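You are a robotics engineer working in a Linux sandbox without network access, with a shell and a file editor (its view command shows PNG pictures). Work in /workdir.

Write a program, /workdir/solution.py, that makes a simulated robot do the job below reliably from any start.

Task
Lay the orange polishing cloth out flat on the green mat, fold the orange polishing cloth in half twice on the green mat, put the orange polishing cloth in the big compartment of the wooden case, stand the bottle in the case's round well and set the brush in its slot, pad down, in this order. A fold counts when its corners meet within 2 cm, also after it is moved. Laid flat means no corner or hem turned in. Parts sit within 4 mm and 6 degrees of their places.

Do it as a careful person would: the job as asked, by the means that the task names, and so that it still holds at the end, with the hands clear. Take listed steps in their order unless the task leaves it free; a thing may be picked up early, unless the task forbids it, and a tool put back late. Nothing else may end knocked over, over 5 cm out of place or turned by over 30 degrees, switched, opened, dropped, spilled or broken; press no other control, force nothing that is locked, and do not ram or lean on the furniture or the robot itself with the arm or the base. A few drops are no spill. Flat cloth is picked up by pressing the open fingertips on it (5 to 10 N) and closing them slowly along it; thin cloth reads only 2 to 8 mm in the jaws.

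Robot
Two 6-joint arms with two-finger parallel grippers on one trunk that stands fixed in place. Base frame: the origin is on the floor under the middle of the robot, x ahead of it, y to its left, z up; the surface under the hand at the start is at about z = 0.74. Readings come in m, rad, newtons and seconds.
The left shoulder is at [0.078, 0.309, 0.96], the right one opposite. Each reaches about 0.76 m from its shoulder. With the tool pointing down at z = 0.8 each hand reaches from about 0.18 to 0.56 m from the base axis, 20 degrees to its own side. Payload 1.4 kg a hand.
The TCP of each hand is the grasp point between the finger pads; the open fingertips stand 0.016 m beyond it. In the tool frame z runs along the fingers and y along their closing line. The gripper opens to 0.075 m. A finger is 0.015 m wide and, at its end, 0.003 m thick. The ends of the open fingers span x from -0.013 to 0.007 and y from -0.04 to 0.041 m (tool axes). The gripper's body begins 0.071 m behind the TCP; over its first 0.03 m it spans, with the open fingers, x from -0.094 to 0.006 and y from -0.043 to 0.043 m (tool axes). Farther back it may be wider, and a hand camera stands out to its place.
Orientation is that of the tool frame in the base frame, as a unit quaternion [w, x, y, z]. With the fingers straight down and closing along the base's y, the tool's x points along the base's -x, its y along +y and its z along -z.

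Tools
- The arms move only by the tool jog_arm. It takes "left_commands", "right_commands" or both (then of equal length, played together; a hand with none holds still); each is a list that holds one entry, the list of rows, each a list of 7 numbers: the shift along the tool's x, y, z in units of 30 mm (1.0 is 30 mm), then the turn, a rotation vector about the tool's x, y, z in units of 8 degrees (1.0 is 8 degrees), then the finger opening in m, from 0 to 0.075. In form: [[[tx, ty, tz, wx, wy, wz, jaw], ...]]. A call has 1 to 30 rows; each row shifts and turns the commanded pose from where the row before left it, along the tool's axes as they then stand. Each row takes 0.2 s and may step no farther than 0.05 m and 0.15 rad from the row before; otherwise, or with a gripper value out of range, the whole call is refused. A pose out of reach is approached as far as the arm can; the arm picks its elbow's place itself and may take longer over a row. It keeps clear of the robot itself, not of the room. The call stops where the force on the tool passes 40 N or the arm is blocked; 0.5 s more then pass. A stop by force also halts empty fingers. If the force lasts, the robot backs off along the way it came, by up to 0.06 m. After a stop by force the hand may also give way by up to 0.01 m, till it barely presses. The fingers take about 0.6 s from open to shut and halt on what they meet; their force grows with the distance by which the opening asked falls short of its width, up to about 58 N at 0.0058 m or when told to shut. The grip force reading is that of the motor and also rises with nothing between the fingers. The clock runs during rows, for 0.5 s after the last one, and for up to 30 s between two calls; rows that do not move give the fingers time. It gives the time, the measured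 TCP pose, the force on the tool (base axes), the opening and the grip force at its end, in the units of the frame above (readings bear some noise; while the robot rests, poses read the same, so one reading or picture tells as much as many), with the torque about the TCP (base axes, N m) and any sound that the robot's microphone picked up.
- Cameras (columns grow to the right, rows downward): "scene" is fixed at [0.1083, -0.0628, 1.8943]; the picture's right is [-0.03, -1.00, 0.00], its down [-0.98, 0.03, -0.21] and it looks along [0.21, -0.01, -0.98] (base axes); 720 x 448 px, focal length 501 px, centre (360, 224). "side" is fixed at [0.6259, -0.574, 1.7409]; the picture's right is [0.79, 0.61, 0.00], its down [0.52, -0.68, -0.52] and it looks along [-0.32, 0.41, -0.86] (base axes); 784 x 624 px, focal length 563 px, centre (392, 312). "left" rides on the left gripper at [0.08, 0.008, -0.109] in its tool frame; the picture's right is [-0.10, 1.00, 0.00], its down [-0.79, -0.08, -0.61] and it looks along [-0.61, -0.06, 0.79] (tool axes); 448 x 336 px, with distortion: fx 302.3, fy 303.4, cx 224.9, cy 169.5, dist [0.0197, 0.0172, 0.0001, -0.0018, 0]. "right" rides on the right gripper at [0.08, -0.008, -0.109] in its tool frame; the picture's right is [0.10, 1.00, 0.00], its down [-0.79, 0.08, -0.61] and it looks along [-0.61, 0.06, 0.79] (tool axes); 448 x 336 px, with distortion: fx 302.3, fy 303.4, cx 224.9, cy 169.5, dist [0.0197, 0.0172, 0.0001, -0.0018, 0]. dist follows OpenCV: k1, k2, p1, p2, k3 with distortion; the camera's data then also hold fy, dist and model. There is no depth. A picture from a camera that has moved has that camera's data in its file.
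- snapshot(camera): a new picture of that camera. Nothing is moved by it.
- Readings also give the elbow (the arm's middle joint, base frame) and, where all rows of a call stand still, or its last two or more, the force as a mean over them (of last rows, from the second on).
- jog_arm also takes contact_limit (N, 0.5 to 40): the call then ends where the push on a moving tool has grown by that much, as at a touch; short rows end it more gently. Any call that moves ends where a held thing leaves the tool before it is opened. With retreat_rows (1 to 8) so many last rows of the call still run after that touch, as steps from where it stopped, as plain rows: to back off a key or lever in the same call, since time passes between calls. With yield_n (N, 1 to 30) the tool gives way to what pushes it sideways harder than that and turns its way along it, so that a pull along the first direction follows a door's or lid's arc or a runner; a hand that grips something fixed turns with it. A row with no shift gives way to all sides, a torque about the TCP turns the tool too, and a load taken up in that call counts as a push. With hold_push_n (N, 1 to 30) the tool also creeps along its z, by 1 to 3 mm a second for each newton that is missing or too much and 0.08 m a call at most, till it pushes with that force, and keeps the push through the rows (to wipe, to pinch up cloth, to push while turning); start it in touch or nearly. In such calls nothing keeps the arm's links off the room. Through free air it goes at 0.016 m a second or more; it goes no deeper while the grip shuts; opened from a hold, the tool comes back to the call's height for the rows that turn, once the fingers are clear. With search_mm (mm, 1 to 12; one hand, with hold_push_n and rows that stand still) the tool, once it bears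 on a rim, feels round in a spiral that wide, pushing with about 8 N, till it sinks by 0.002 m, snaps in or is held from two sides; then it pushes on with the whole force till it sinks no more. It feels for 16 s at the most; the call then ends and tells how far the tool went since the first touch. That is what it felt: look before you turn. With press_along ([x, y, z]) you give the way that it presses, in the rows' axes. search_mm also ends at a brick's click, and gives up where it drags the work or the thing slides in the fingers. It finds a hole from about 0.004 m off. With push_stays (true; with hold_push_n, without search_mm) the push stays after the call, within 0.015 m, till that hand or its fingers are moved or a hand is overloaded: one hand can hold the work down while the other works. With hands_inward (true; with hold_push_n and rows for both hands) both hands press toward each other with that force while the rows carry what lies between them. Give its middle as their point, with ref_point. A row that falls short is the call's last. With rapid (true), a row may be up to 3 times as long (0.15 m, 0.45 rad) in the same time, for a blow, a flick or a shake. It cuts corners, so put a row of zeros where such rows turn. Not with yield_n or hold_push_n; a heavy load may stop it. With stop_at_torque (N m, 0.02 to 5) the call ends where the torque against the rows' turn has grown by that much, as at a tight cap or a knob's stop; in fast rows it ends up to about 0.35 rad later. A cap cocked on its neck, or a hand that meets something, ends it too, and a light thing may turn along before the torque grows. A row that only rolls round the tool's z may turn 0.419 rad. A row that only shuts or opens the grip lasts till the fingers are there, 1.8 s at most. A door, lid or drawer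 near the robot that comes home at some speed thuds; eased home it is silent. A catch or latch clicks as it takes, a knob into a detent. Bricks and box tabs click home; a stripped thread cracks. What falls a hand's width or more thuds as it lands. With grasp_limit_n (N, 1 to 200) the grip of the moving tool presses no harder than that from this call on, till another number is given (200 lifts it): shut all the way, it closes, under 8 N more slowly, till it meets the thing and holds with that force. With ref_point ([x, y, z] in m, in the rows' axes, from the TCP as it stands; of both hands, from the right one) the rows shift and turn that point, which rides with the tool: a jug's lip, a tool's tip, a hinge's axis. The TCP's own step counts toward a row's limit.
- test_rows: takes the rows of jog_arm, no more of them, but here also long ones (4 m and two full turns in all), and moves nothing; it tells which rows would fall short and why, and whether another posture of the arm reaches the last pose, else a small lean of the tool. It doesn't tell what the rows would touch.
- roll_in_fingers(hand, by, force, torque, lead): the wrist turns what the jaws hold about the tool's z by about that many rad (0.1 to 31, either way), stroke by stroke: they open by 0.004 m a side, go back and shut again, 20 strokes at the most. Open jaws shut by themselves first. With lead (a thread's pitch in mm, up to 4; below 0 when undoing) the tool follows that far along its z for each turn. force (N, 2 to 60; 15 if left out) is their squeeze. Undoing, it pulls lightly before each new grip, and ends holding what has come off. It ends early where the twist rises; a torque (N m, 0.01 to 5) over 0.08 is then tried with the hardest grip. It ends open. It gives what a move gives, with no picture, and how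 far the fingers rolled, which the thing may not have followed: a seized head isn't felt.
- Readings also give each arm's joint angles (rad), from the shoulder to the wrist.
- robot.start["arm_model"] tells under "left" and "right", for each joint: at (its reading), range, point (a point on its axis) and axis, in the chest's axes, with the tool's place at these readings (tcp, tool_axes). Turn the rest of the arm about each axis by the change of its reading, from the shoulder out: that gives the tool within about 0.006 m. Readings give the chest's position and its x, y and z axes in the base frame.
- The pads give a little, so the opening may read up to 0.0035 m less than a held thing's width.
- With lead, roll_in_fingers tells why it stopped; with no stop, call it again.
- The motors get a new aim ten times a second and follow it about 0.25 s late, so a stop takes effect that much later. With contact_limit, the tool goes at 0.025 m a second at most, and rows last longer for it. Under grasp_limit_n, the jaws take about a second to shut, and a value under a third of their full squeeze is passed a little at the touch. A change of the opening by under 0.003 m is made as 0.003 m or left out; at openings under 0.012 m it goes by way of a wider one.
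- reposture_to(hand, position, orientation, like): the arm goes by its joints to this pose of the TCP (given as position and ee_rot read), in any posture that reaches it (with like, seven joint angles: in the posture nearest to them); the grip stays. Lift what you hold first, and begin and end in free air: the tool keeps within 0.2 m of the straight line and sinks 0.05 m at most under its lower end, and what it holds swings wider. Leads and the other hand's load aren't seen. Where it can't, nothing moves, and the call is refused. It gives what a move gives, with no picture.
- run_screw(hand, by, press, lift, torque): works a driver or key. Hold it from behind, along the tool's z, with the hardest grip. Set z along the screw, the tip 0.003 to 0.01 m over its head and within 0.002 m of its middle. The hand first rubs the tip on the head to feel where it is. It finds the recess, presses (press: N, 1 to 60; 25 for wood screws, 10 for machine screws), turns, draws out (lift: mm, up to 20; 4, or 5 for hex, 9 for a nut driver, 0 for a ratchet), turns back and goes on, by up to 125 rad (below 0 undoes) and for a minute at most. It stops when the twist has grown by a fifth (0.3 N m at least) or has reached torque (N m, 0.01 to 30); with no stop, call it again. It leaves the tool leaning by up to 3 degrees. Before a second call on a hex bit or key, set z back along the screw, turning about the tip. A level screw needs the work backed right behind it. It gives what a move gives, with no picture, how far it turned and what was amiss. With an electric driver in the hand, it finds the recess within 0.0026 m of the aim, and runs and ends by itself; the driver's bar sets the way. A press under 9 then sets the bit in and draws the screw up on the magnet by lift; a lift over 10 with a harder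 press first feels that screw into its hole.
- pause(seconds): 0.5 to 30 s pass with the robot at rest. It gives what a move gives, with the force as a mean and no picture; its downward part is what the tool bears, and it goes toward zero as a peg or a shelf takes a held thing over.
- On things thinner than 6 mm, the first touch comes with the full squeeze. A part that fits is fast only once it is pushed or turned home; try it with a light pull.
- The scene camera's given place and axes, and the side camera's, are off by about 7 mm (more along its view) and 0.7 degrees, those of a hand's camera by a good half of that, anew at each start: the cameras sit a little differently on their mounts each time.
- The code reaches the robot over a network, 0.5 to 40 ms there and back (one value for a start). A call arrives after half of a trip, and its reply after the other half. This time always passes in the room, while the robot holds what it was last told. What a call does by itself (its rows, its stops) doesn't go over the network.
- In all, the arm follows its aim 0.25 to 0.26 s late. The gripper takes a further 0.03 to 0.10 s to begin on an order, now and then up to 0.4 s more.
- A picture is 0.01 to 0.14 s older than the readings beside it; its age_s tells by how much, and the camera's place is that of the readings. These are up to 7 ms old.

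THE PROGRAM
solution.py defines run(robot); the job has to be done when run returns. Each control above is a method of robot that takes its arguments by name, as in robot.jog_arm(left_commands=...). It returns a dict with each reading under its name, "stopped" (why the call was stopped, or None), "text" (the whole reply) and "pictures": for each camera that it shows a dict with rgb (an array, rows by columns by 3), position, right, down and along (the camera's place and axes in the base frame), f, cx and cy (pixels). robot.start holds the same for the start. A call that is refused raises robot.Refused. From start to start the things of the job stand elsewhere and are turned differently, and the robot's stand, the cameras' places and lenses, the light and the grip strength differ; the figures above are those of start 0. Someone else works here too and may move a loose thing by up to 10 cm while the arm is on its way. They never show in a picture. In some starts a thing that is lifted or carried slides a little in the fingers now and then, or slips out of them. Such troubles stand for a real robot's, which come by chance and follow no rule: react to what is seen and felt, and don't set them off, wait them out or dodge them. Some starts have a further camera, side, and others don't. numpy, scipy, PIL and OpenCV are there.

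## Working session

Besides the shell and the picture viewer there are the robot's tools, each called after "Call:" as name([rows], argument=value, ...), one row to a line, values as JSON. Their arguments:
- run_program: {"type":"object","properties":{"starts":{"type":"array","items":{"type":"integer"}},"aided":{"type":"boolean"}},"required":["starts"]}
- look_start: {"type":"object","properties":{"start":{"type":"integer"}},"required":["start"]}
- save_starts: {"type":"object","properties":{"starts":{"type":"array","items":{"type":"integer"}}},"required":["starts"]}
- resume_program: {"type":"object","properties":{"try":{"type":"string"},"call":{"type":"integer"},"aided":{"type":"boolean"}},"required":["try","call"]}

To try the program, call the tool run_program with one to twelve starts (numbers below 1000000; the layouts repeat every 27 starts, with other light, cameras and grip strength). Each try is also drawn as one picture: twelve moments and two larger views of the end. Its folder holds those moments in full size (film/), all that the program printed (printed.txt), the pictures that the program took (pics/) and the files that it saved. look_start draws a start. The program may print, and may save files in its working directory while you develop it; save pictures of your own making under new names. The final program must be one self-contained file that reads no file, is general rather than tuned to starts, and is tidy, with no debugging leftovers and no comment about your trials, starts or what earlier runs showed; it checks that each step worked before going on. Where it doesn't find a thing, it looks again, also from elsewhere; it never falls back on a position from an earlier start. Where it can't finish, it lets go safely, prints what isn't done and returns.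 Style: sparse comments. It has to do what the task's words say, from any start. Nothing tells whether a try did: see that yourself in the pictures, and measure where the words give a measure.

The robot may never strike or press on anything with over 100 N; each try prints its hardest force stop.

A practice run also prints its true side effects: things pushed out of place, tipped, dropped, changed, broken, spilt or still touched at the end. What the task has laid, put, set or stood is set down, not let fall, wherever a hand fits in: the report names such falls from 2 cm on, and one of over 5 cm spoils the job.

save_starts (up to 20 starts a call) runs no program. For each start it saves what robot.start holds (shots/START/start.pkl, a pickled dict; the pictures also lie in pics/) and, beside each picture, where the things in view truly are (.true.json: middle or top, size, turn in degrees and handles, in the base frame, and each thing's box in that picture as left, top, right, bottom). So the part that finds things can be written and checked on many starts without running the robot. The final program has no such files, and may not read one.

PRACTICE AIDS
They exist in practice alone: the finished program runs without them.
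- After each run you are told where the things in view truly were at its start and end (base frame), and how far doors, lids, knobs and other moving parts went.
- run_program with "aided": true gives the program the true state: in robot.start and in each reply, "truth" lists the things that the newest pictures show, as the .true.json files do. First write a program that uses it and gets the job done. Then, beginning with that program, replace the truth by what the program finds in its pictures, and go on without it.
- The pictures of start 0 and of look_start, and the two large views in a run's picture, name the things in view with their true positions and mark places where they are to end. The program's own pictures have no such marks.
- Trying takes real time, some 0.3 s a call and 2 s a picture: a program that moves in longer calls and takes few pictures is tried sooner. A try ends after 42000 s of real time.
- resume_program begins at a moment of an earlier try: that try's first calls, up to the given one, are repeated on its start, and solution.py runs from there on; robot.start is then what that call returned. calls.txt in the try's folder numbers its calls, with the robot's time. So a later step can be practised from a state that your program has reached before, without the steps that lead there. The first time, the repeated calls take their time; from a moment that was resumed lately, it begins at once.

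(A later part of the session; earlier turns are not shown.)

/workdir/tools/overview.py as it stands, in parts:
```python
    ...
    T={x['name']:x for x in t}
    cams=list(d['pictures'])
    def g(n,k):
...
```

View /workdir/view/ov0.png

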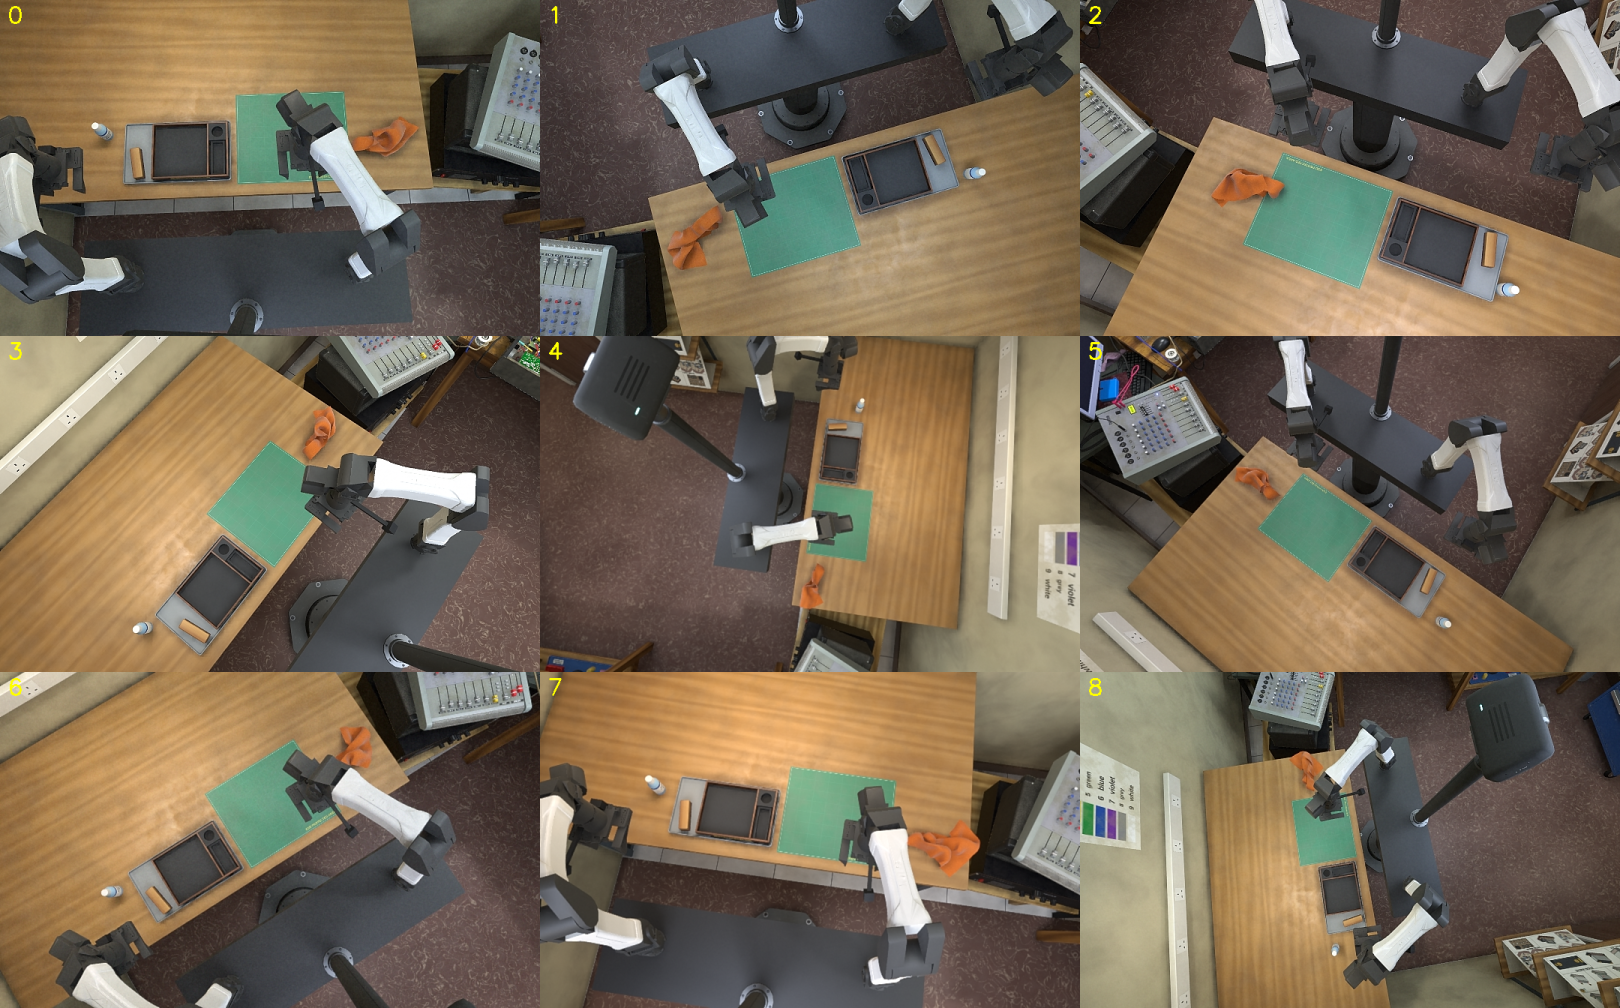

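View /workdir/view/ov1.png

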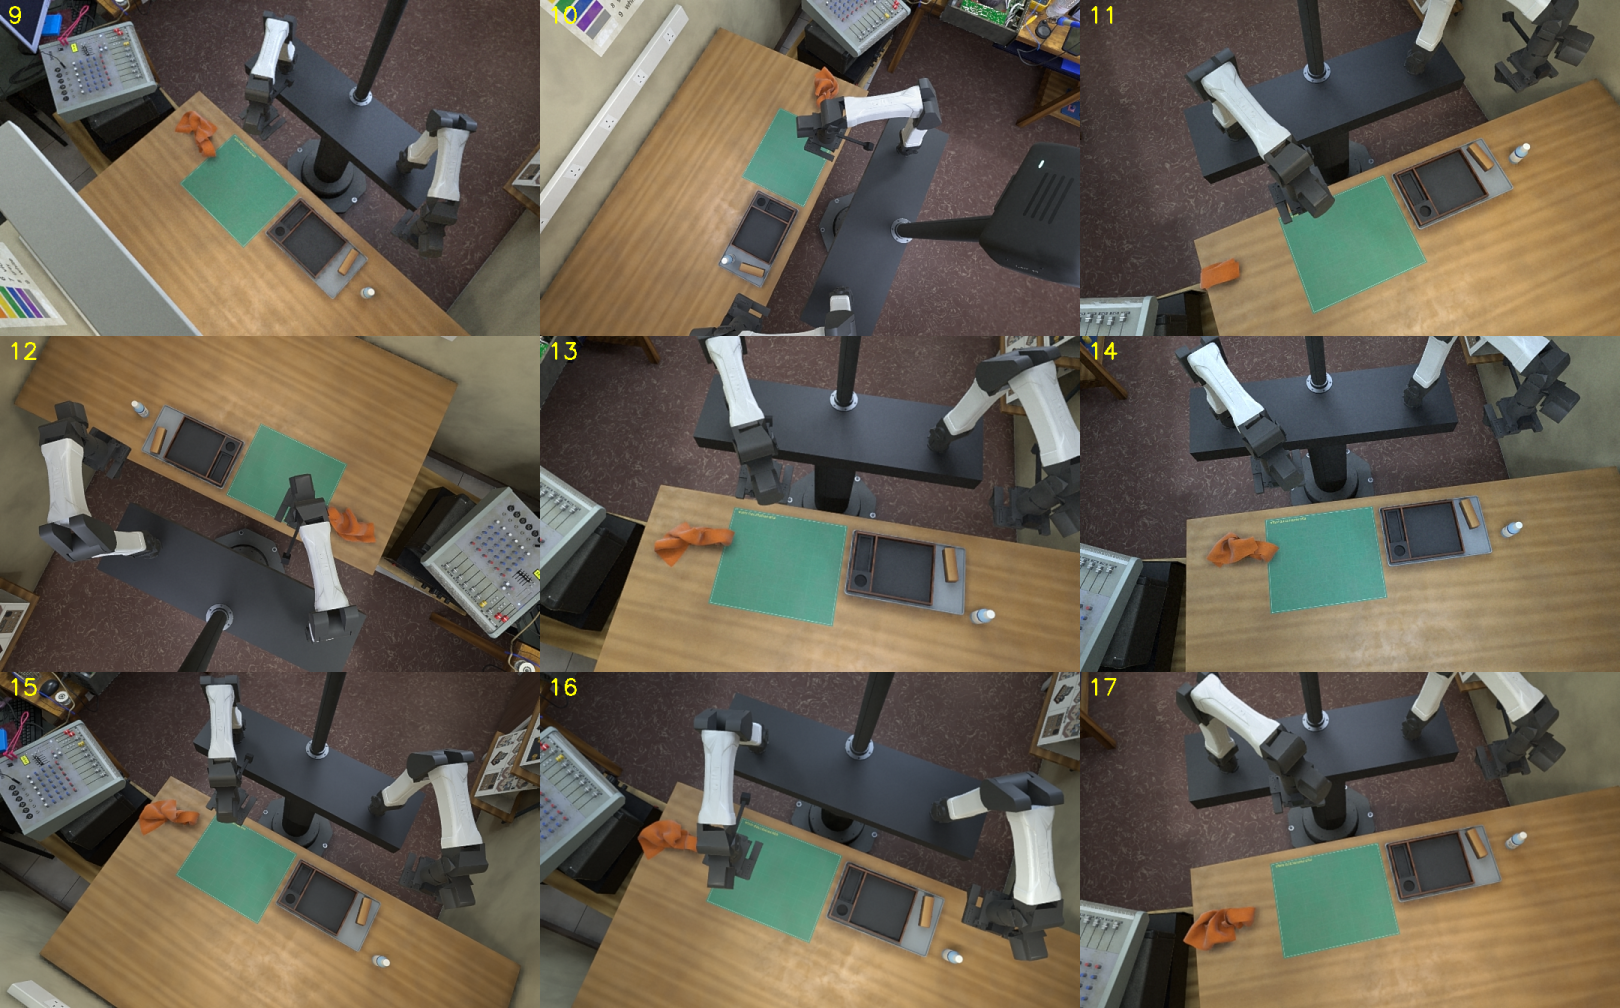

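View /workdir/view/ov2.png

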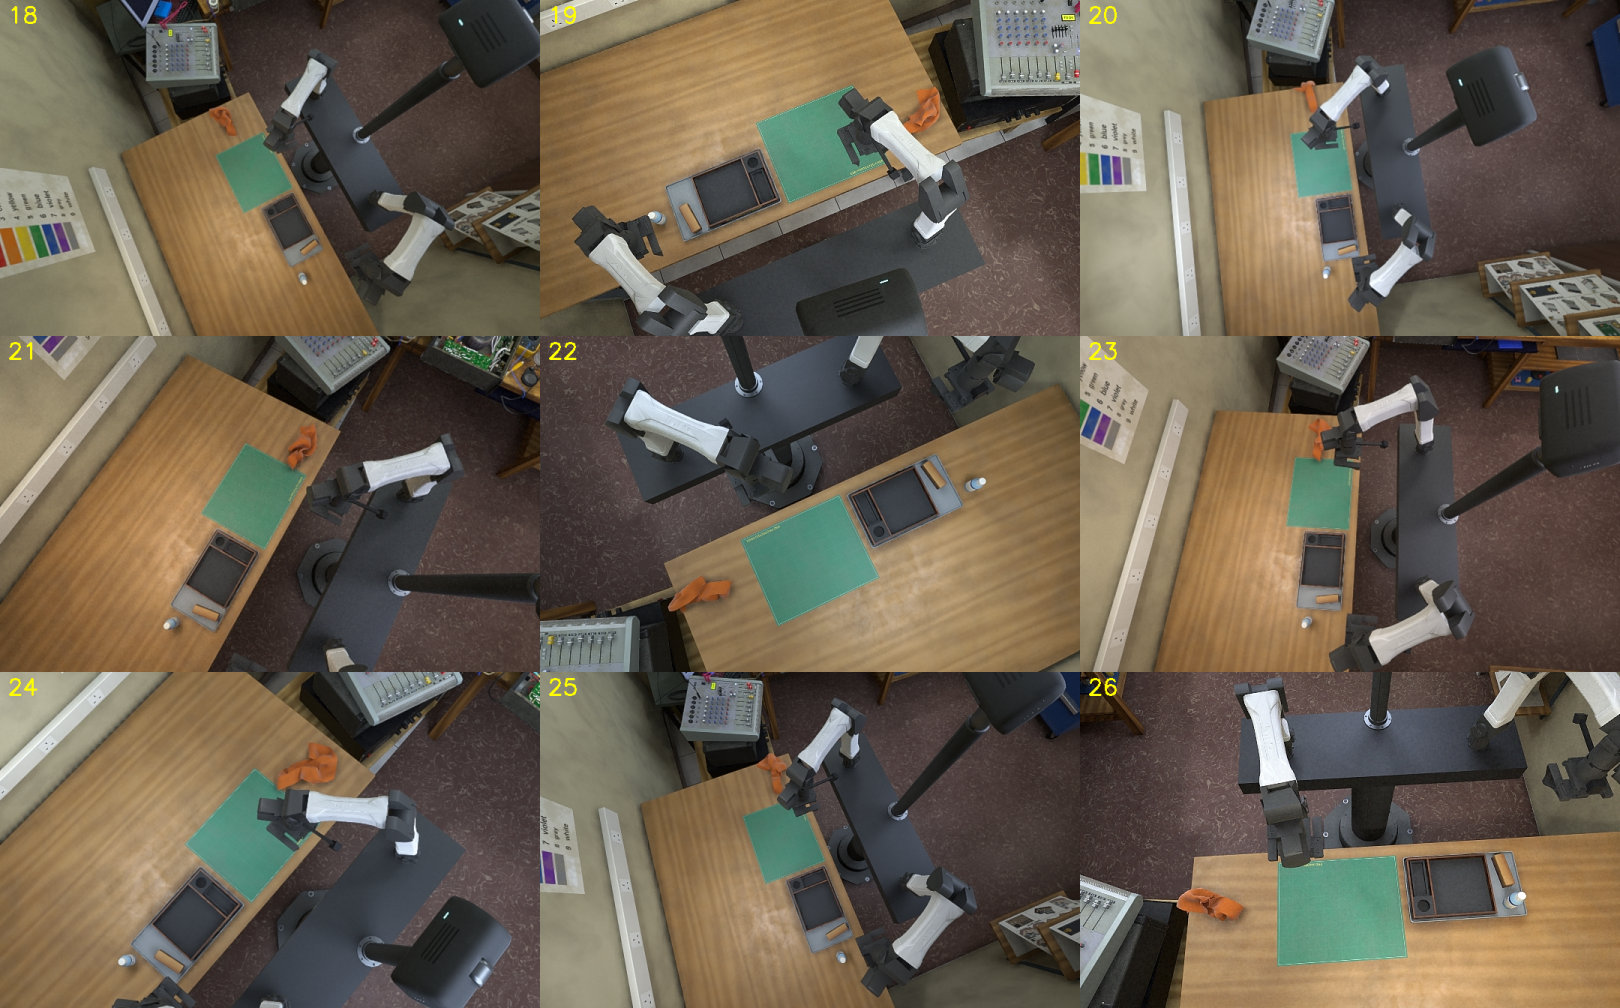

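```bash
cd /workdir; cat > tools/crop.py <<'E'
import pickle, json, numpy as np, cv2, sys
def crop(s,cam,name,m=10,S=400):
    d=pickle.load(open(f'shots/{s}/start.pkl','rb'))
    t=json.load(open(f'shots/{s}/pics/000_{cam}.true.json'))['things']
    T={x['name']:x for x in t}
    if name not in T or 'box' not in T[name]: return np.zeros((S,S,3),np.uint8)
    l,t_,r,b=T[name]['box']
    im=d['pictures'][cam]['rgb'][:,:,::-1]
    cx,cy=(l+r)/2,(t_+b)/2; h=max(r-l,b-t_)/2+m
    M=np.array([[S/2/h,0,S/2-cx*S/2/h],[0,S/2/h,S/2-cy*S/2/h]])
    o=cv2.warpAffine(np.ascontiguousarray(im),M,(S,S),flags=cv2.INTER_CUBIC)
    cv2.putText(o,f'{s} {cam}',(5,20),0,0.6,(0,255,255),1)
    return o
if __name__=='__main__':
    a=[crop(s,c,'cleaning job tray',S=530) for s,c in [(13,'scene'),(26,'scene'),(0,'side'),(1,'side'),(2,'side'),(3,'side')]]
    cv2.imwrite('view/a.png',np.vstack([np.hstack(a[:3]),np.hstack(a[3:])]))
    a=[crop(s,c,'orange polishing cloth',S=265) for s in range(12) for c in ('scene','side')]
    cv2.imwrite('view/b.png',np.vstack([np.hstack(a[i*6:i*6+6]) for i in range(4)]))
E
python3 tools/crop.py; python3 - <<'E'
import json,pickle,numpy as np
for s in range(27):
    t=json.load(open(f'/workdir/shots/{s}/pics/000_scene.true.json'))['things']
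    d=pickle.load(open(f'/workdir/shots/{s}/start.pkl','rb'))
    c=t[0]
    print(s,c['own_corners'],c['top_z'])
    print('    ',[(k,list(p['position']),p['f'],p['rgb'].shape[:2]) for k,p in d['pictures'].items() if k in('scene','side')].__repr__().replace('np.float64',''), d['left_position'],d['right_position'])
E
```

```text
0 [[0.411, -0.342, 0.741], [0.452, -0.416, 0.741], [0.53, -0.51, 0.741], [0.487, -0.414, 0.741]] 0.791
     [('scene', [(0.1083), (-0.0628), (1.8943)], 501.2, (448, 720)), ('side', [(0.6259), (-0.574), (1.7409)], 563.1, (624, 784))] [0.283, 0.4311, 0.9633] [0.2947, -0.1566, 1.0078]
1 [[0.425, -0.378, 0.741], [0.483, -0.442, 0.741], [0.597, -0.46, 0.741], [0.466, -0.53, 0.741]] 0.793
     [('scene', [(0.4756), (-0.0865), (1.9136)], 485.3, (448, 720)), ('side', [(1.0162), (0.1516), (1.6691)], 554.8, (624, 784))] [0.2816, 0.4333, 0.9899] [0.3663, -0.2297, 0.9632]
2 [[0.471, -0.146, 0.741], [0.516, -0.216, 0.741], [0.597, -0.288, 0.741], [0.5, -0.174, 0.776]] 0.793
     [('scene', [(0.6783), (0.1551), (1.893)], 523.6, (448, 720)), ('side', [(0.5463), (0.7548), (1.6231)], 522.1, (624, 784))] [0.235, 0.4904, 1.0167] [0.319, -0.0963, 0.9635]
3 [[0.508, -0.372, 0.741], [0.549, -0.44, 0.741], [0.622, -0.532, 0.741], [0.56, -0.426, 0.76]] 0.797
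     [('scene', [(0.3017), (0.1267), (1.8996)], 457.3, (448, 720)), ('side', [(0.8701), (-0.7377), (1.5101)], 601.2, (624, 784))] [0.2808, 0.4327, 0.9617] [0.2909, -0.1638, 1.0265]
4 [[0.387, -0.373, 0.741], [0.389, -0.451, 0.741], [0.441, -0.556, 0.741], [0.405, -0.584, 0.741]] 0.792
     [('scene', [(0.3449), (-0.2214), (1.9138)], 307.4, (448, 720)), ('side', [(0.8151), (0.5698), (2.0257)], 716.0, (624, 784))] [0.2846, 0.4338, 0.963] [0.3382, -0.2032, 0.9634]
5 [[0.46, -0.149, 0.741], [0.478, -0.227, 0.741], [0.525, -0.346, 0.741], [0.504, -0.221, 0.75]] 0.793
     [('scene', [(0.6053), (0.3017), (1.9221)], 394.0, (448, 720)), ('side', [(0.831), (-0.3982), (1.7241)], 552.1, (624, 784))] [0.2114, 0.5127, 0.9632] [0.2659, -0.0577, 0.9641]
6 [[0.415, -0.306, 0.741], [0.476, -0.368, 0.741], [0.572, -0.44, 0.741], [0.403, -0.442, 0.741]] 0.791
     [('scene', [(0.2777), (0.0297), (1.933)], 477.5, (448, 720)), ('side', [(0.9515), (-0.4212), (1.6377)], 542.5, (624, 784))] [0.2691, 0.4561, 0.9621] [0.3485, -0.1833, 0.9635]
7 [[0.458, -0.385, 0.741], [0.485, -0.473, 0.741], [0.568, -0.554, 0.741], [0.371, -0.53, 0.741]] 0.788
     [('scene', [(0.1578), (-0.1051), (1.8897)], 485.9, (448, 720)), ('side', [(0.6021), (0.6725), (1.5639)], 526.0, (624, 784))] [0.2809, 0.4361, 0.9608] [0.3288, -0.2182, 0.9638]
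8 [[0.44, -0.281, 0.741], [0.469, -0.356, 0.741], [0.56, -0.476, 0.741], [0.374, -0.395, 0.741]] 0.789
     [('scene', [(0.3238), (0.2264), (1.9297)], 303.7, (448, 720)), ('side', [(0.8194), (0.4849), (1.6774)], 596.4, (624, 784))] [0.2487, 0.4775, 1.0128] [0.3214, -0.0892, 0.9641]
9 [[0.497, -0.263, 0.741], [0.505, -0.345, 0.741], [0.541, -0.465, 0.741], [0.406, -0.353, 0.741]] 0.789
     [('scene', [(0.7664), (0.3162), (2.1947)], 526.8, (448, 720)), ('side', [(0.581), (0.7449), (1.5638)], 549.1, (624, 784))] [0.2686, 0.4559, 0.9614] [0.3116, -0.1212, 1.0033]
10 [[0.434, -0.355, 0.741], [0.466, -0.429, 0.741], [0.555, -0.503, 0.741], [0.5, -0.4, 0.745]] 0.796
     [('scene', [(0.2618), (0.154), (1.8777)], 362.0, (448, 720)), ('side', [(0.9282), (-0.4945), (1.58)], 578.4, (624, 784))] [0.2713, 0.4487, 1.0192] [0.3017, -0.1366, 0.9962]
11 [[0.407, -0.431, 0.752], [0.432, -0.469, 0.741], [0.438, -0.526, 0.598], [0.376, -0.551, 0.62]] 0.77
     [('scene', [(0.6849), (-0.1926), (1.8489)], 490.4, (448, 720)), ('side', [(0.6217), (0.646), (1.6206)], 541.4, (624, 784))] [0.2699, 0.4569, 0.9972] [0.3417, -0.1967, 0.9633]
12 [[0.419, -0.165, 0.741], [0.415, -0.247, 0.741], [0.467, -0.361, 0.741], [0.456, -0.253, 0.741]] 0.793
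     [('scene', [(0.2876), (-0.0082), (1.9549)], 437.0, (448, 720)), ('side', [(0.5207), (0.8603), (1.5418)], 548.7, (624, 784))] [0.23, 0.4945, 0.9862] [0.3219, -0.0874, 0.9632]
13 [[0.405, -0.262, 0.741], [0.452, -0.32, 0.741], [0.543, -0.42, 0.741], [0.399, -0.419, 0.741]] 0.795
     [('scene', [(0.717), (0.0435), (1.859)], 504.0, (448, 720)), ('side', [(0.6012), (0.6249), (1.6423)], 508.9, (624, 784))] [0.2704, 0.4564, 0.9639] [0.3007, -0.146, 0.9637]
14 [[0.476, -0.193, 0.741], [0.47, -0.289, 0.741], [0.515, -0.383, 0.744], [0.474, -0.254, 0.773]] 0.794
     [('scene', [(0.7422), (-0.0115), (1.8917)], 487.6, (448, 720)), ('side', [(0.4498), (0.8724), (1.4863)], 574.9, (624, 784))] [0.2517, 0.4765, 1.0178] [0.3047, -0.135, 0.9899]
15 [[0.376, -0.292, 0.741], [0.431, -0.354, 0.741], [0.557, -0.431, 0.741], [0.37, -0.407, 0.741]] 0.8
     [('scene', [(0.6379), (0.1845), (1.9001)], 417.5, (448, 720)), ('side', [(0.8735), (-0.4937), (1.6539)], 542.3, (624, 784))] [0.2509, 0.4756, 0.9937] [0.3144, -0.1124, 0.9635]
16 [[0.398, -0.351, 0.741], [0.427, -0.417, 0.741], [0.521, -0.516, 0.741], [0.377, -0.472, 0.741]] 0.79
     [('scene', [(0.4526), (0.0355), (1.9249)], 488.4, (448, 720)), ('side', [(0.8044), (0.6444), (1.4983)], 630.8, (624, 784))] [0.2703, 0.4558, 0.963] [0.3696, -0.197, 0.9632]
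17 [[0.508, -0.298, 0.741], [0.546, -0.376, 0.741], [0.597, -0.468, 0.741], [0.564, -0.379, 0.741]] 0.792
     [('scene', [(0.7217), (-0.0397), (1.9002)], 493.5, (448, 720)), ('side', [(0.3367), (-0.7062), (1.6509)], 526.9, (624, 784))] [0.2507, 0.4762, 0.964] [0.2587, -0.0873, 1.0119]
18 [[0.52, -0.332, 0.741], [0.542, -0.425, 0.74], [0.607, -0.502, 0.741], [0.526, -0.383, 0.794]] 0.798
     [('scene', [(0.5277), (0.0885), (1.9227)], 286.5, (448, 720)), ('side', [(0.5351), (-0.7063), (1.6599)], 537.8, (624, 784))] [0.2687, 0.4581, 0.9968] [0.3047, -0.1344, 0.9637]
19 [[0.376, -0.394, 0.741], [0.424, -0.463, 0.741], [0.519, -0.526, 0.741], [0.418, -0.446, 0.775]] 0.792
     [('scene', [(0.0656), (0.0404), (2.2255)], 615.4, (448, 720)), ('side', [(0.6894), (0.6194), (1.5416)], 598.2, (624, 784))] [0.2857, 0.4324, 0.9907] [0.3179, -0.2337, 0.9636]
20 [[0.407, -0.28, 0.741], [0.433, -0.361, 0.741], [0.535, -0.442, 0.739], [0.401, -0.453, 0.716]] 0.787
     [('scene', [(0.285), (0.1335), (1.949)], 293.9, (448, 720)), ('side', [(0.7117), (-0.7308), (1.4748)], 634.3, (624, 784))] [0.228, 0.4996, 0.9637] [0.3187, -0.0901, 0.9635]
21 [[0.483, -0.223, 0.741], [0.485, -0.309, 0.741], [0.556, -0.415, 0.741], [0.536, -0.292, 0.741]] 0.791
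     [('scene', [(0.3662), (0.207), (1.9099)], 392.3, (448, 720)), ('side', [(0.895), (0.754), (1.4363)], 656.6, (624, 784))] [0.2547, 0.4772, 0.9637] [0.2587, -0.0841, 0.9937]
22 [[0.481, -0.321, 0.741], [0.487, -0.407, 0.741], [0.521, -0.488, 0.696], [0.461, -0.385, 0.763]] 0.79
     [('scene', [(0.5159), (-0.0526), (1.9337)], 484.7, (448, 720)), ('side', [(0.2897), (-0.8631), (1.4364)], 622.7, (624, 784))] [0.2525, 0.4754, 1.017] [0.2557, -0.0959, 0.999]
23 [[0.539, -0.275, 0.741], [0.559, -0.36, 0.741], [0.628, -0.461, 0.741], [0.475, -0.386, 0.741]] 0.8
     [('scene', [(0.3524), (0.2639), (1.8849)], 325.7, (448, 720)), ('side', [(0.7994), (-0.4908), (1.7255)], 569.8, (624, 784))] [0.2689, 0.4573, 0.9628] [0.3486, -0.1836, 0.9632]
24 [[0.504, -0.234, 0.741], [0.519, -0.321, 0.741], [0.544, -0.427, 0.741], [0.425, -0.367, 0.742]] 0.788
     [('scene', [(0.2261), (0.1583), (2.2697)], 615.4, (448, 720)), ('side', [(0.7951), (-0.7118), (1.4929)], 620.3, (624, 784))] [0.2528, 0.4797, 0.9635] [0.3163, -0.1081, 0.9638]
25 [[0.402, -0.321, 0.741], [0.416, -0.406, 0.741], [0.476, -0.525, 0.741], [0.333, -0.456, 0.741]] 0.785
     [('scene', [(0.4594), (0.239), (1.8896)], 326.8, (448, 720)), ('side', [(0.9597), (-0.2418), (1.6986)], 555.3, (624, 784))] [0.2686, 0.4552, 0.9626] [0.3029, -0.1413, 0.9637]
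26 [[0.504, -0.432, 0.741], [0.511, -0.514, 0.741], [0.526, -0.588, 0.694], [0.519, -0.53, 0.752]] 0.797
     [('scene', [(0.7585), (-0.136), (1.8266)], 508.4, (448, 720)), ('side', [(0.9975), (0.464), (1.4646)], 613.9, (624, 784))] [0.2843, 0.4292, 0.997] [0.3706, -0.2441, 0.9632]
```

View /workdir/view/a.png

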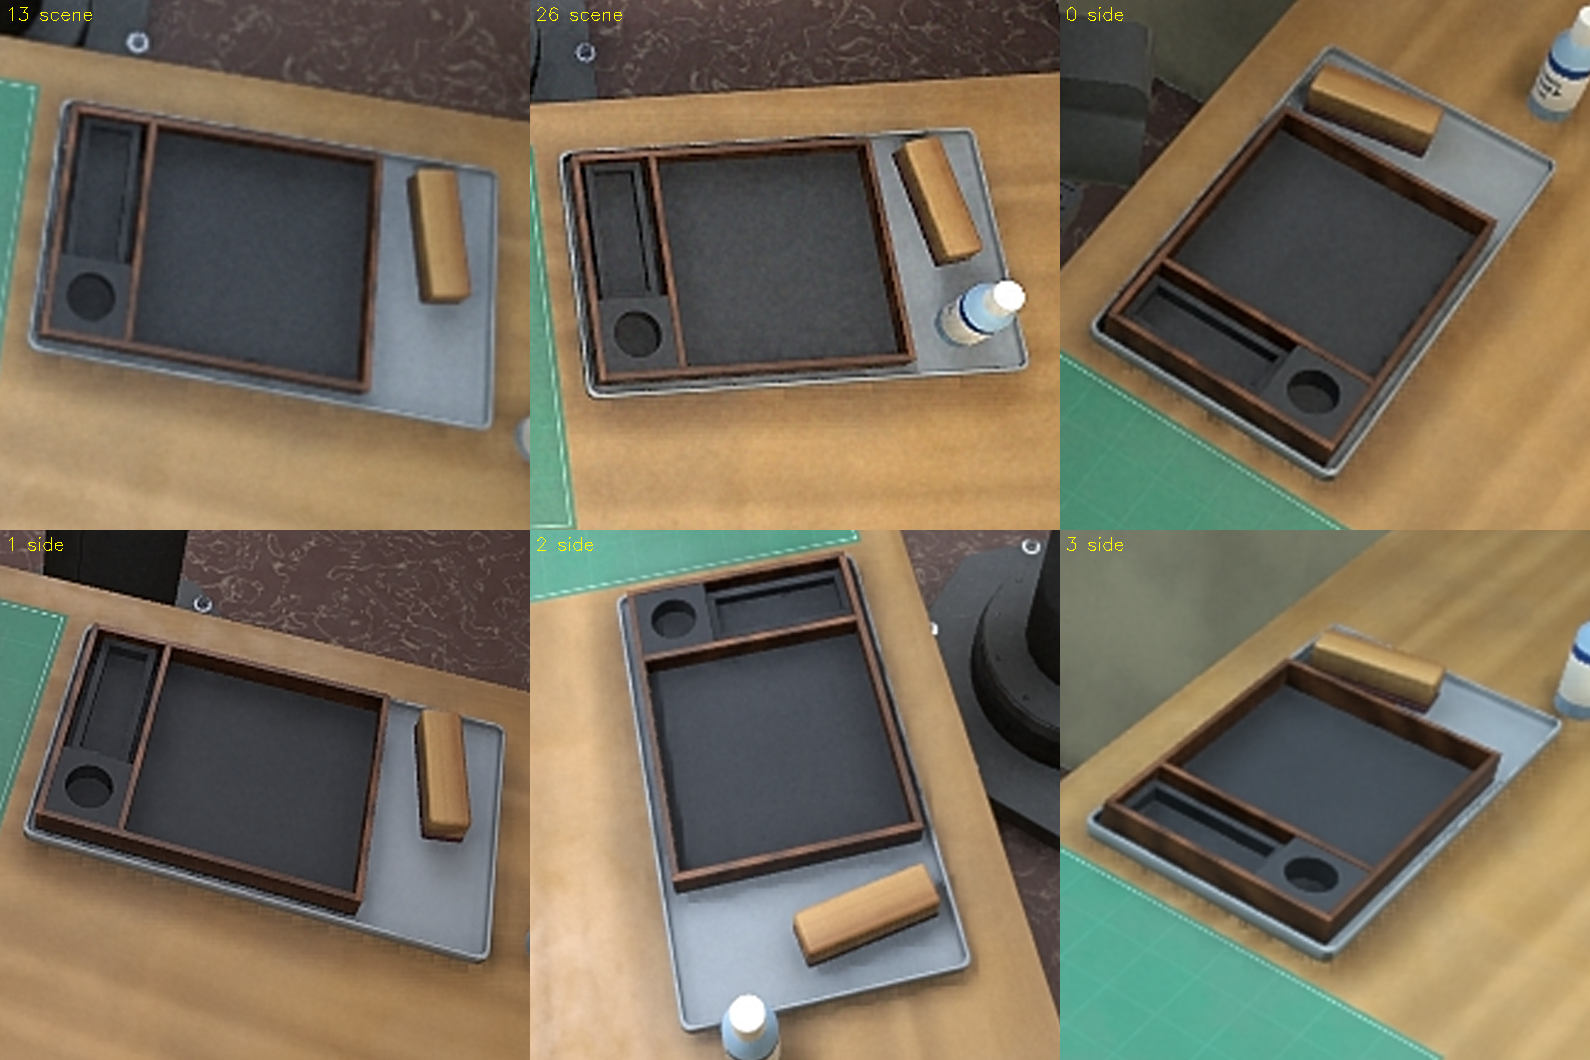

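View /workdir/view/b.png

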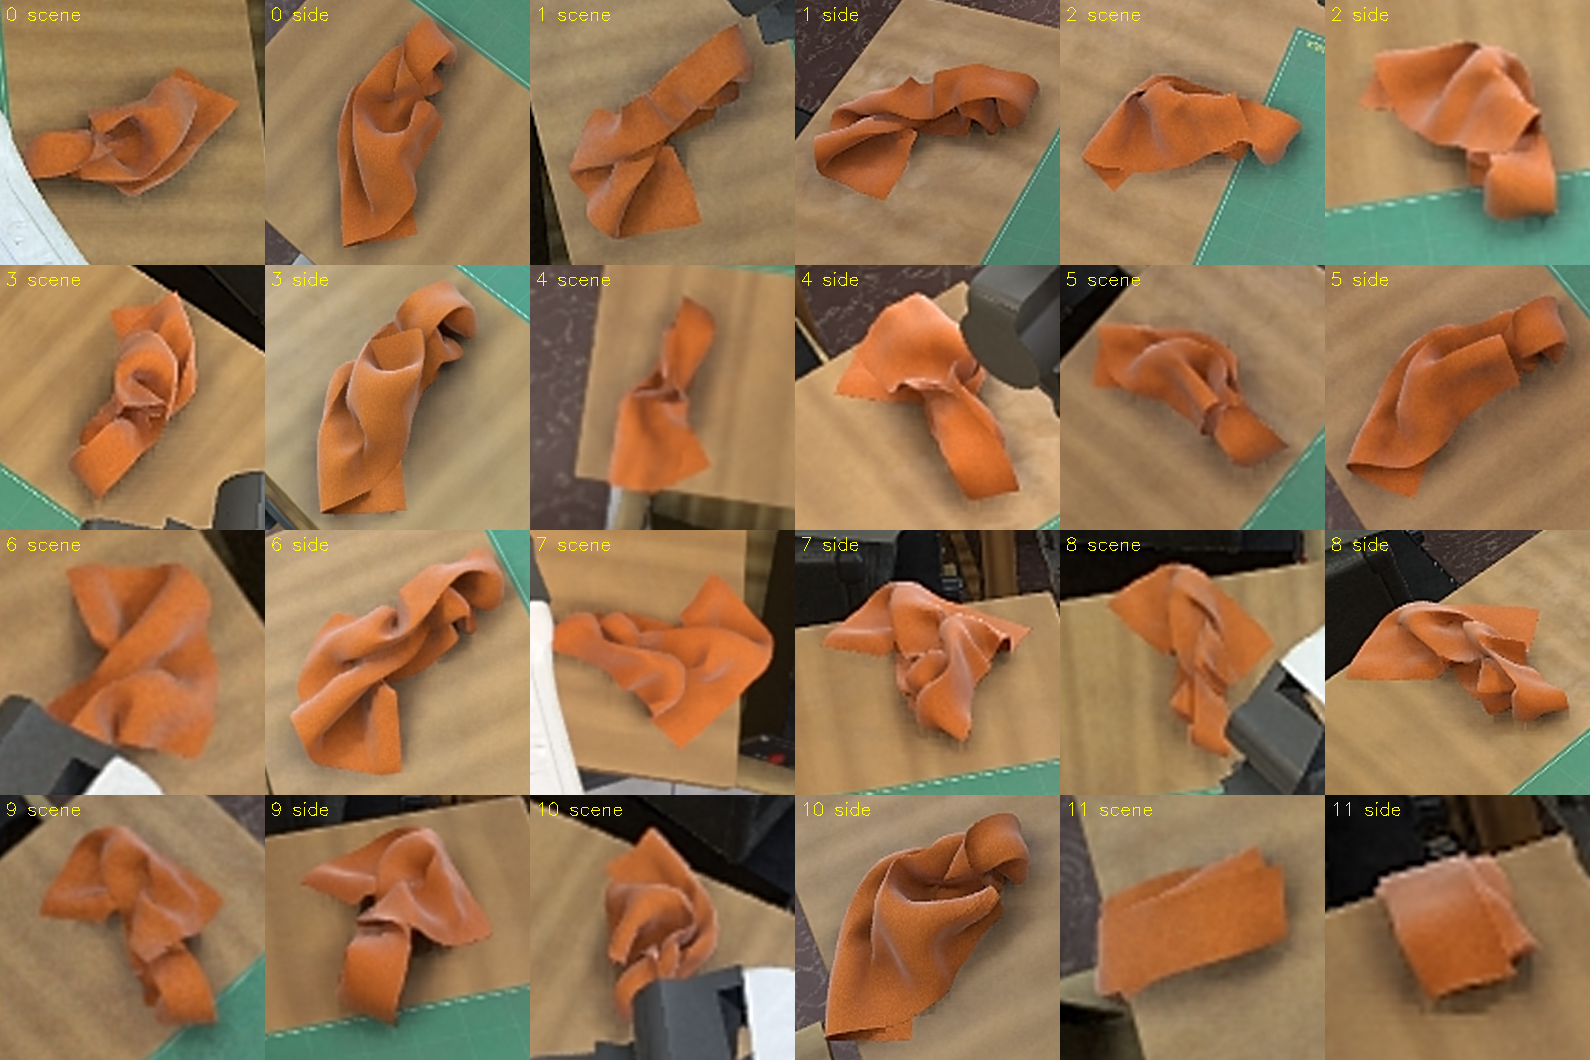

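```bash
cd /workdir; which gcc g++ cc clang tcc rustc go; python3 -c "import numba" ; python3 -c "import mujoco"; python3 -c "import matplotlib"; python3 -c "import torch"; python3 -c "import sklearn"; lscpu | head -20
cat > solution.py <<'E'
import numpy as np, time, pickle, os
from scipy.spatial.transform import Rotation as Rot

def quat(q): return Rot.from_quat([q[1],q[2],q[3],q[0]]).as_matrix()
DOWN=np.diag([-1.,1.,-1.])

def rows_between(p0,R0,p1,R1,jaw,step=0.04,turn=0.12):
    rv=Rot.from_matrix(R0.T@R1).as_rotvec()
    n=int(max(1,np.ceil(np.linalg.norm(p1-p0)/step),np.ceil(np.linalg.norm(rv)/turn)))
    out=[];R=R0
    for i in range(n):
        out.append(list(R.T@(p1-p0)/n/0.03)+list(np.degrees(rv/n)/8)+[jaw])
        R=R@Rot.from_rotvec(rv/n).as_matrix()
    return [[float(x) for x in r] for r in out]

def run(robot):
    print(os.getcwd(), os.listdir('.'))
    print([k for k in dir(robot) if not k.startswith('_')])
    s=robot.start
    print(s.keys())
    p=np.array(s['right_position']);R=quat(s['right_ee_rot'])
    st={'p':p,'R':R}
    def go(p1,R1,jaw,step=0.04,**kw):
        t=time.time()
        r=robot.jog_arm(right_commands=[rows_between(st['p'],st['R'],np.array(p1),R1,jaw,step)],**kw)
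        st['p']=np.array(p1);st['R']=R1
        print('GO',p1,'real',round(time.time()-t,2),list(r['pictures']) if 'pictures' in r else None);print(r['text'])
        print([x for x in r.get('truth',[]) if 'cloth' in x['name']])
        return r
    def snap(*cs):
        for c in cs:
            t=time.time()
            r=robot.snapshot(camera=c)
            print('snap',c,round(time.time()-t,2),r.keys(),r['text'][:200])
            print([x for x in r.get('truth',[]) if 'cloth' in x['name']])
    go([0.42,-0.42,0.92],DOWN,0.075)
    snap('right','scene')
    go([0.42,-0.42,0.92],DOWN,0.075)
    go([0.42,-0.42,0.92],DOWN,0.075)
    go([0.45,-0.44,0.82],DOWN,0.075)
    snap('right')
    go([0.45,-0.44,0.765],DOWN,0.075,step=0.02)
    snap('right')
    go([0.45,-0.44,0.765],DOWN,0.0)
    snap('right','side')
    go([0.42,-0.3,1.05],DOWN,0.0)
    snap('right','side','scene')
    go([0.42,-0.15,1.05],DOWN,0.0)
    snap('right','side','scene','left')
E
```

```text
which: no gcc in (/usr/local/sbin:/usr/local/bin:/usr/sbin:/usr/bin:/sbin:/bin)
which: no g++ in (/usr/local/sbin:/usr/local/bin:/usr/sbin:/usr/bin:/sbin:/bin)
which: no cc in (/usr/local/sbin:/usr/local/bin:/usr/sbin:/usr/bin:/sbin:/bin)
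which: no clang in (/usr/local/sbin:/usr/local/bin:/usr/sbin:/usr/bin:/sbin:/bin)
which: no tcc in (/usr/local/sbin:/usr/local/bin:/usr/sbin:/usr/bin:/sbin:/bin)
which: no rustc in (/usr/local/sbin:/usr/local/bin:/usr/sbin:/usr/bin:/sbin:/bin)
which: no go in (/usr/local/sbin:/usr/local/bin:/usr/sbin:/usr/bin:/sbin:/bin)
Traceback (most recent call last):
  File "<string>", line 1, in <module>
    import numba
ModuleNotFoundError: No module named 'numba'
Traceback (most recent call last):
  File "<string>", line 1, in <module>
    import matplotlib
ModuleNotFoundError: No module named 'matplotlib'
Traceback (most recent call last):
  File "<string>", line 1, in <module>
    import torch
ModuleNotFoundError: No module named 'torch'
Traceback (most recent call last):
  File "<string>", line 1, in <module>
    import sklearn
ModuleNotFoundError: No module named 'sklearn'
bash: lscpu: command not found
```

Call:
run_program(starts=[0], aided=true)

```text
start 0: the program ran to its end; ended at 15 s after 21 calls; force stops 0; side effects: care cloth is still touched; picture: runs/003_start0/film.png
truly, at the start (base frame, m): orange polishing cloth middle [0.447, -0.444, 0.756], its own corners [[0.411, -0.342, 0.741], [0.452, -0.416, 0.741], [0.53, -0.51, 0.741], [0.487, -0.414, 0.741]], 26% lying open; green mat top [0.475, -0.155, 0.74], turned -90.0 degrees; big compartment of the wooden case top [0.435, 0.198, 0.75], turned -90.0 degrees; cleaner bottle middle [0.5, 0.435, 0.789], turned -43.0 degrees; record brush middle [0.399, 0.332, 0.76], turned -81.0 degrees; cleaning job tray middle [0.435, 0.21, 0.747], turned -90.0 degrees; wooden case middle [0.435, 0.168, 0.758], turned -90.0 degrees
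truly, at the end (base frame, m): orange polishing cloth middle [0.427, -0.222, 0.9], its own corners [[0.48, -0.173, 0.943], [0.38, -0.207, 0.754], [0.484, -0.299, 0.829], [0.45, -0.201, 0.971]], 14% lying open; green mat top [0.475, -0.155, 0.74], turned -90.0 degrees; big compartment of the wooden case top [0.435, 0.198, 0.75], turned -90.0 degrees; cleaner bottle middle [0.5, 0.435, 0.789], turned -43.0 degrees; record brush middle [0.399, 0.332, 0.76], turned -81.0 degrees; cleaning job tray middle [0.435, 0.21, 0.747], turned -90.0 degrees; wooden case middle [0.435, 0.168, 0.758], turned -90.0 degrees
truly, parts that move: channel one fader slides from 0 (shut) to 70 (open) mm: 0 at the start, 0 to 0 on the way, 0 at the end; channel two fader slides from 0 (shut) to 70 (open) mm: 8 at the start, 8 to 8 on the way, 8 at the end; channel three fader slides from 0 (shut) to 70 (open) mm: 4 at the start, 4 to 4 on the way, 4 at the end; channel four fader slides from 0 (shut) to 70 (open) mm: 0 at the start, 0 to 0 on the way, 0 at the end
e_rot: [0.004, -0.001, 1.0, 0.002]
right_wrist_force: [-3.7, -1.5, -1.7]
right_wrist_torque: [0.02, -0.08, 0.0]
right_grip_width: 0.003
right_grasp_force: 21.1
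right_joint angles: [0.199, 0.59, 0.0, 1.009, 1.532, 1.569, 0.197]
right_elbow: [0.2241, -0.2669, 1.179]
right hand out of reach, approached as far as the arm can: row 4 (row 4: joint 4 at its end (1 is at the shoulder); short by 0.04 m and 0.0 rad)
right joints allow a turn about the tool's z of: [1.92, -2.269]
chest position: [-0.0, 0.0, 0.96]
chest axes: [[1.0, 0.0, 0.0], [0.0, 1.0, 0.0], [0.0, 0.0, 1.0]]
[{'name': 'orange polishing cloth', 'centre': [0.426, -0.221, 0.9], 'corners': [[0.381, -0.248, 0.777], [0.48, -0.299, 0.829], [0.476, -0.168, 0.944], [0.371, -0.2, 0.803]], 'top_z': 1.0, 'own_corners': [[0.476, -0.168, 0.944], [0.377, -0.202, 0.754], [0.48, -0.299, 0.829], [0.45, -0.201, 0.971]], 'lies_open': 0.14}]
snap right 0.35 dict_keys(['stopped', 'text', 'taken', 'truth', 'pictures']) taken
[{'name': 'orange polishing cloth', 'centre': [0.426, -0.221, 0.9], 'corners': [[0.381, -0.248, 0.777], [0.48, -0.299, 0.829], [0.476, -0.168, 0.944], [0.371, -0.2, 0.803]], 'top_z': 1.0, 'own_corners': [[0.476, -0.168, 0.944], [0.377, -0.202, 0.754], [0.48, -0.299, 0.829], [0.45, -0.201, 0.971]], 'lies_open': 0.14}]
snap side 0.53 dict_keys(['stopped', 'text', 'taken', 'truth', 'pictures']) taken
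[{'name': 'orange polishing cloth', 'centre': [0.426, -0.221, 0.9], 'corners': [[0.38, -0.249, 0.777], [0.48, -0.299, 0.829], [0.477, -0.169, 0.944], [0.372, -0.2, 0.803]], 'top_z': 1.0, 'own_corners': [[0.477, -0.169, 0.944], [0.377, -0.203, 0.754], [0.48, -0.299, 0.829], [0.45, -0.201, 0.971]], 'lies_open': 0.14}]
snap scene 0.44 dict_keys(['stopped', 'text', 'taken', 'truth', 'pictures']) taken
[{'name': 'orange polishing cloth', 'centre': [0.427, -0.222, 0.9], 'corners': [[0.379, -0.249, 0.778], [0.483, -0.299, 0.829], [0.479, -0.172, 0.944], [0.374, -0.201, 0.803]], 'top_z': 1.0, 'own_corners': [[0.479, -0.172, 0.944], [0.379, -0.206, 0.754], [0.483, -0.299, 0.829], [0.45, -0.201, 0.971]], 'lies_open': 0.14}]
snap left 0.27 dict_keys(['stopped', 'text', 'taken', 'truth', 'pictures']) taken
[{'name': 'orange polishing cloth', 'centre': [0.427, -0.222, 0.9], 'corners': [[0.378, -0.25, 0.778], [0.484, -0.299, 0.829], [0.48, -0.173, 0.943], [0.374, -0.201, 0.803]], 'top_z': 1.0, 'own_corners': [[0.48, -0.173, 0.943], [0.38, -0.207, 0.754], [0.484, -0.299, 0.829], [0.45, -0.201, 0.971]], 'lies_open': 0.14}]
```

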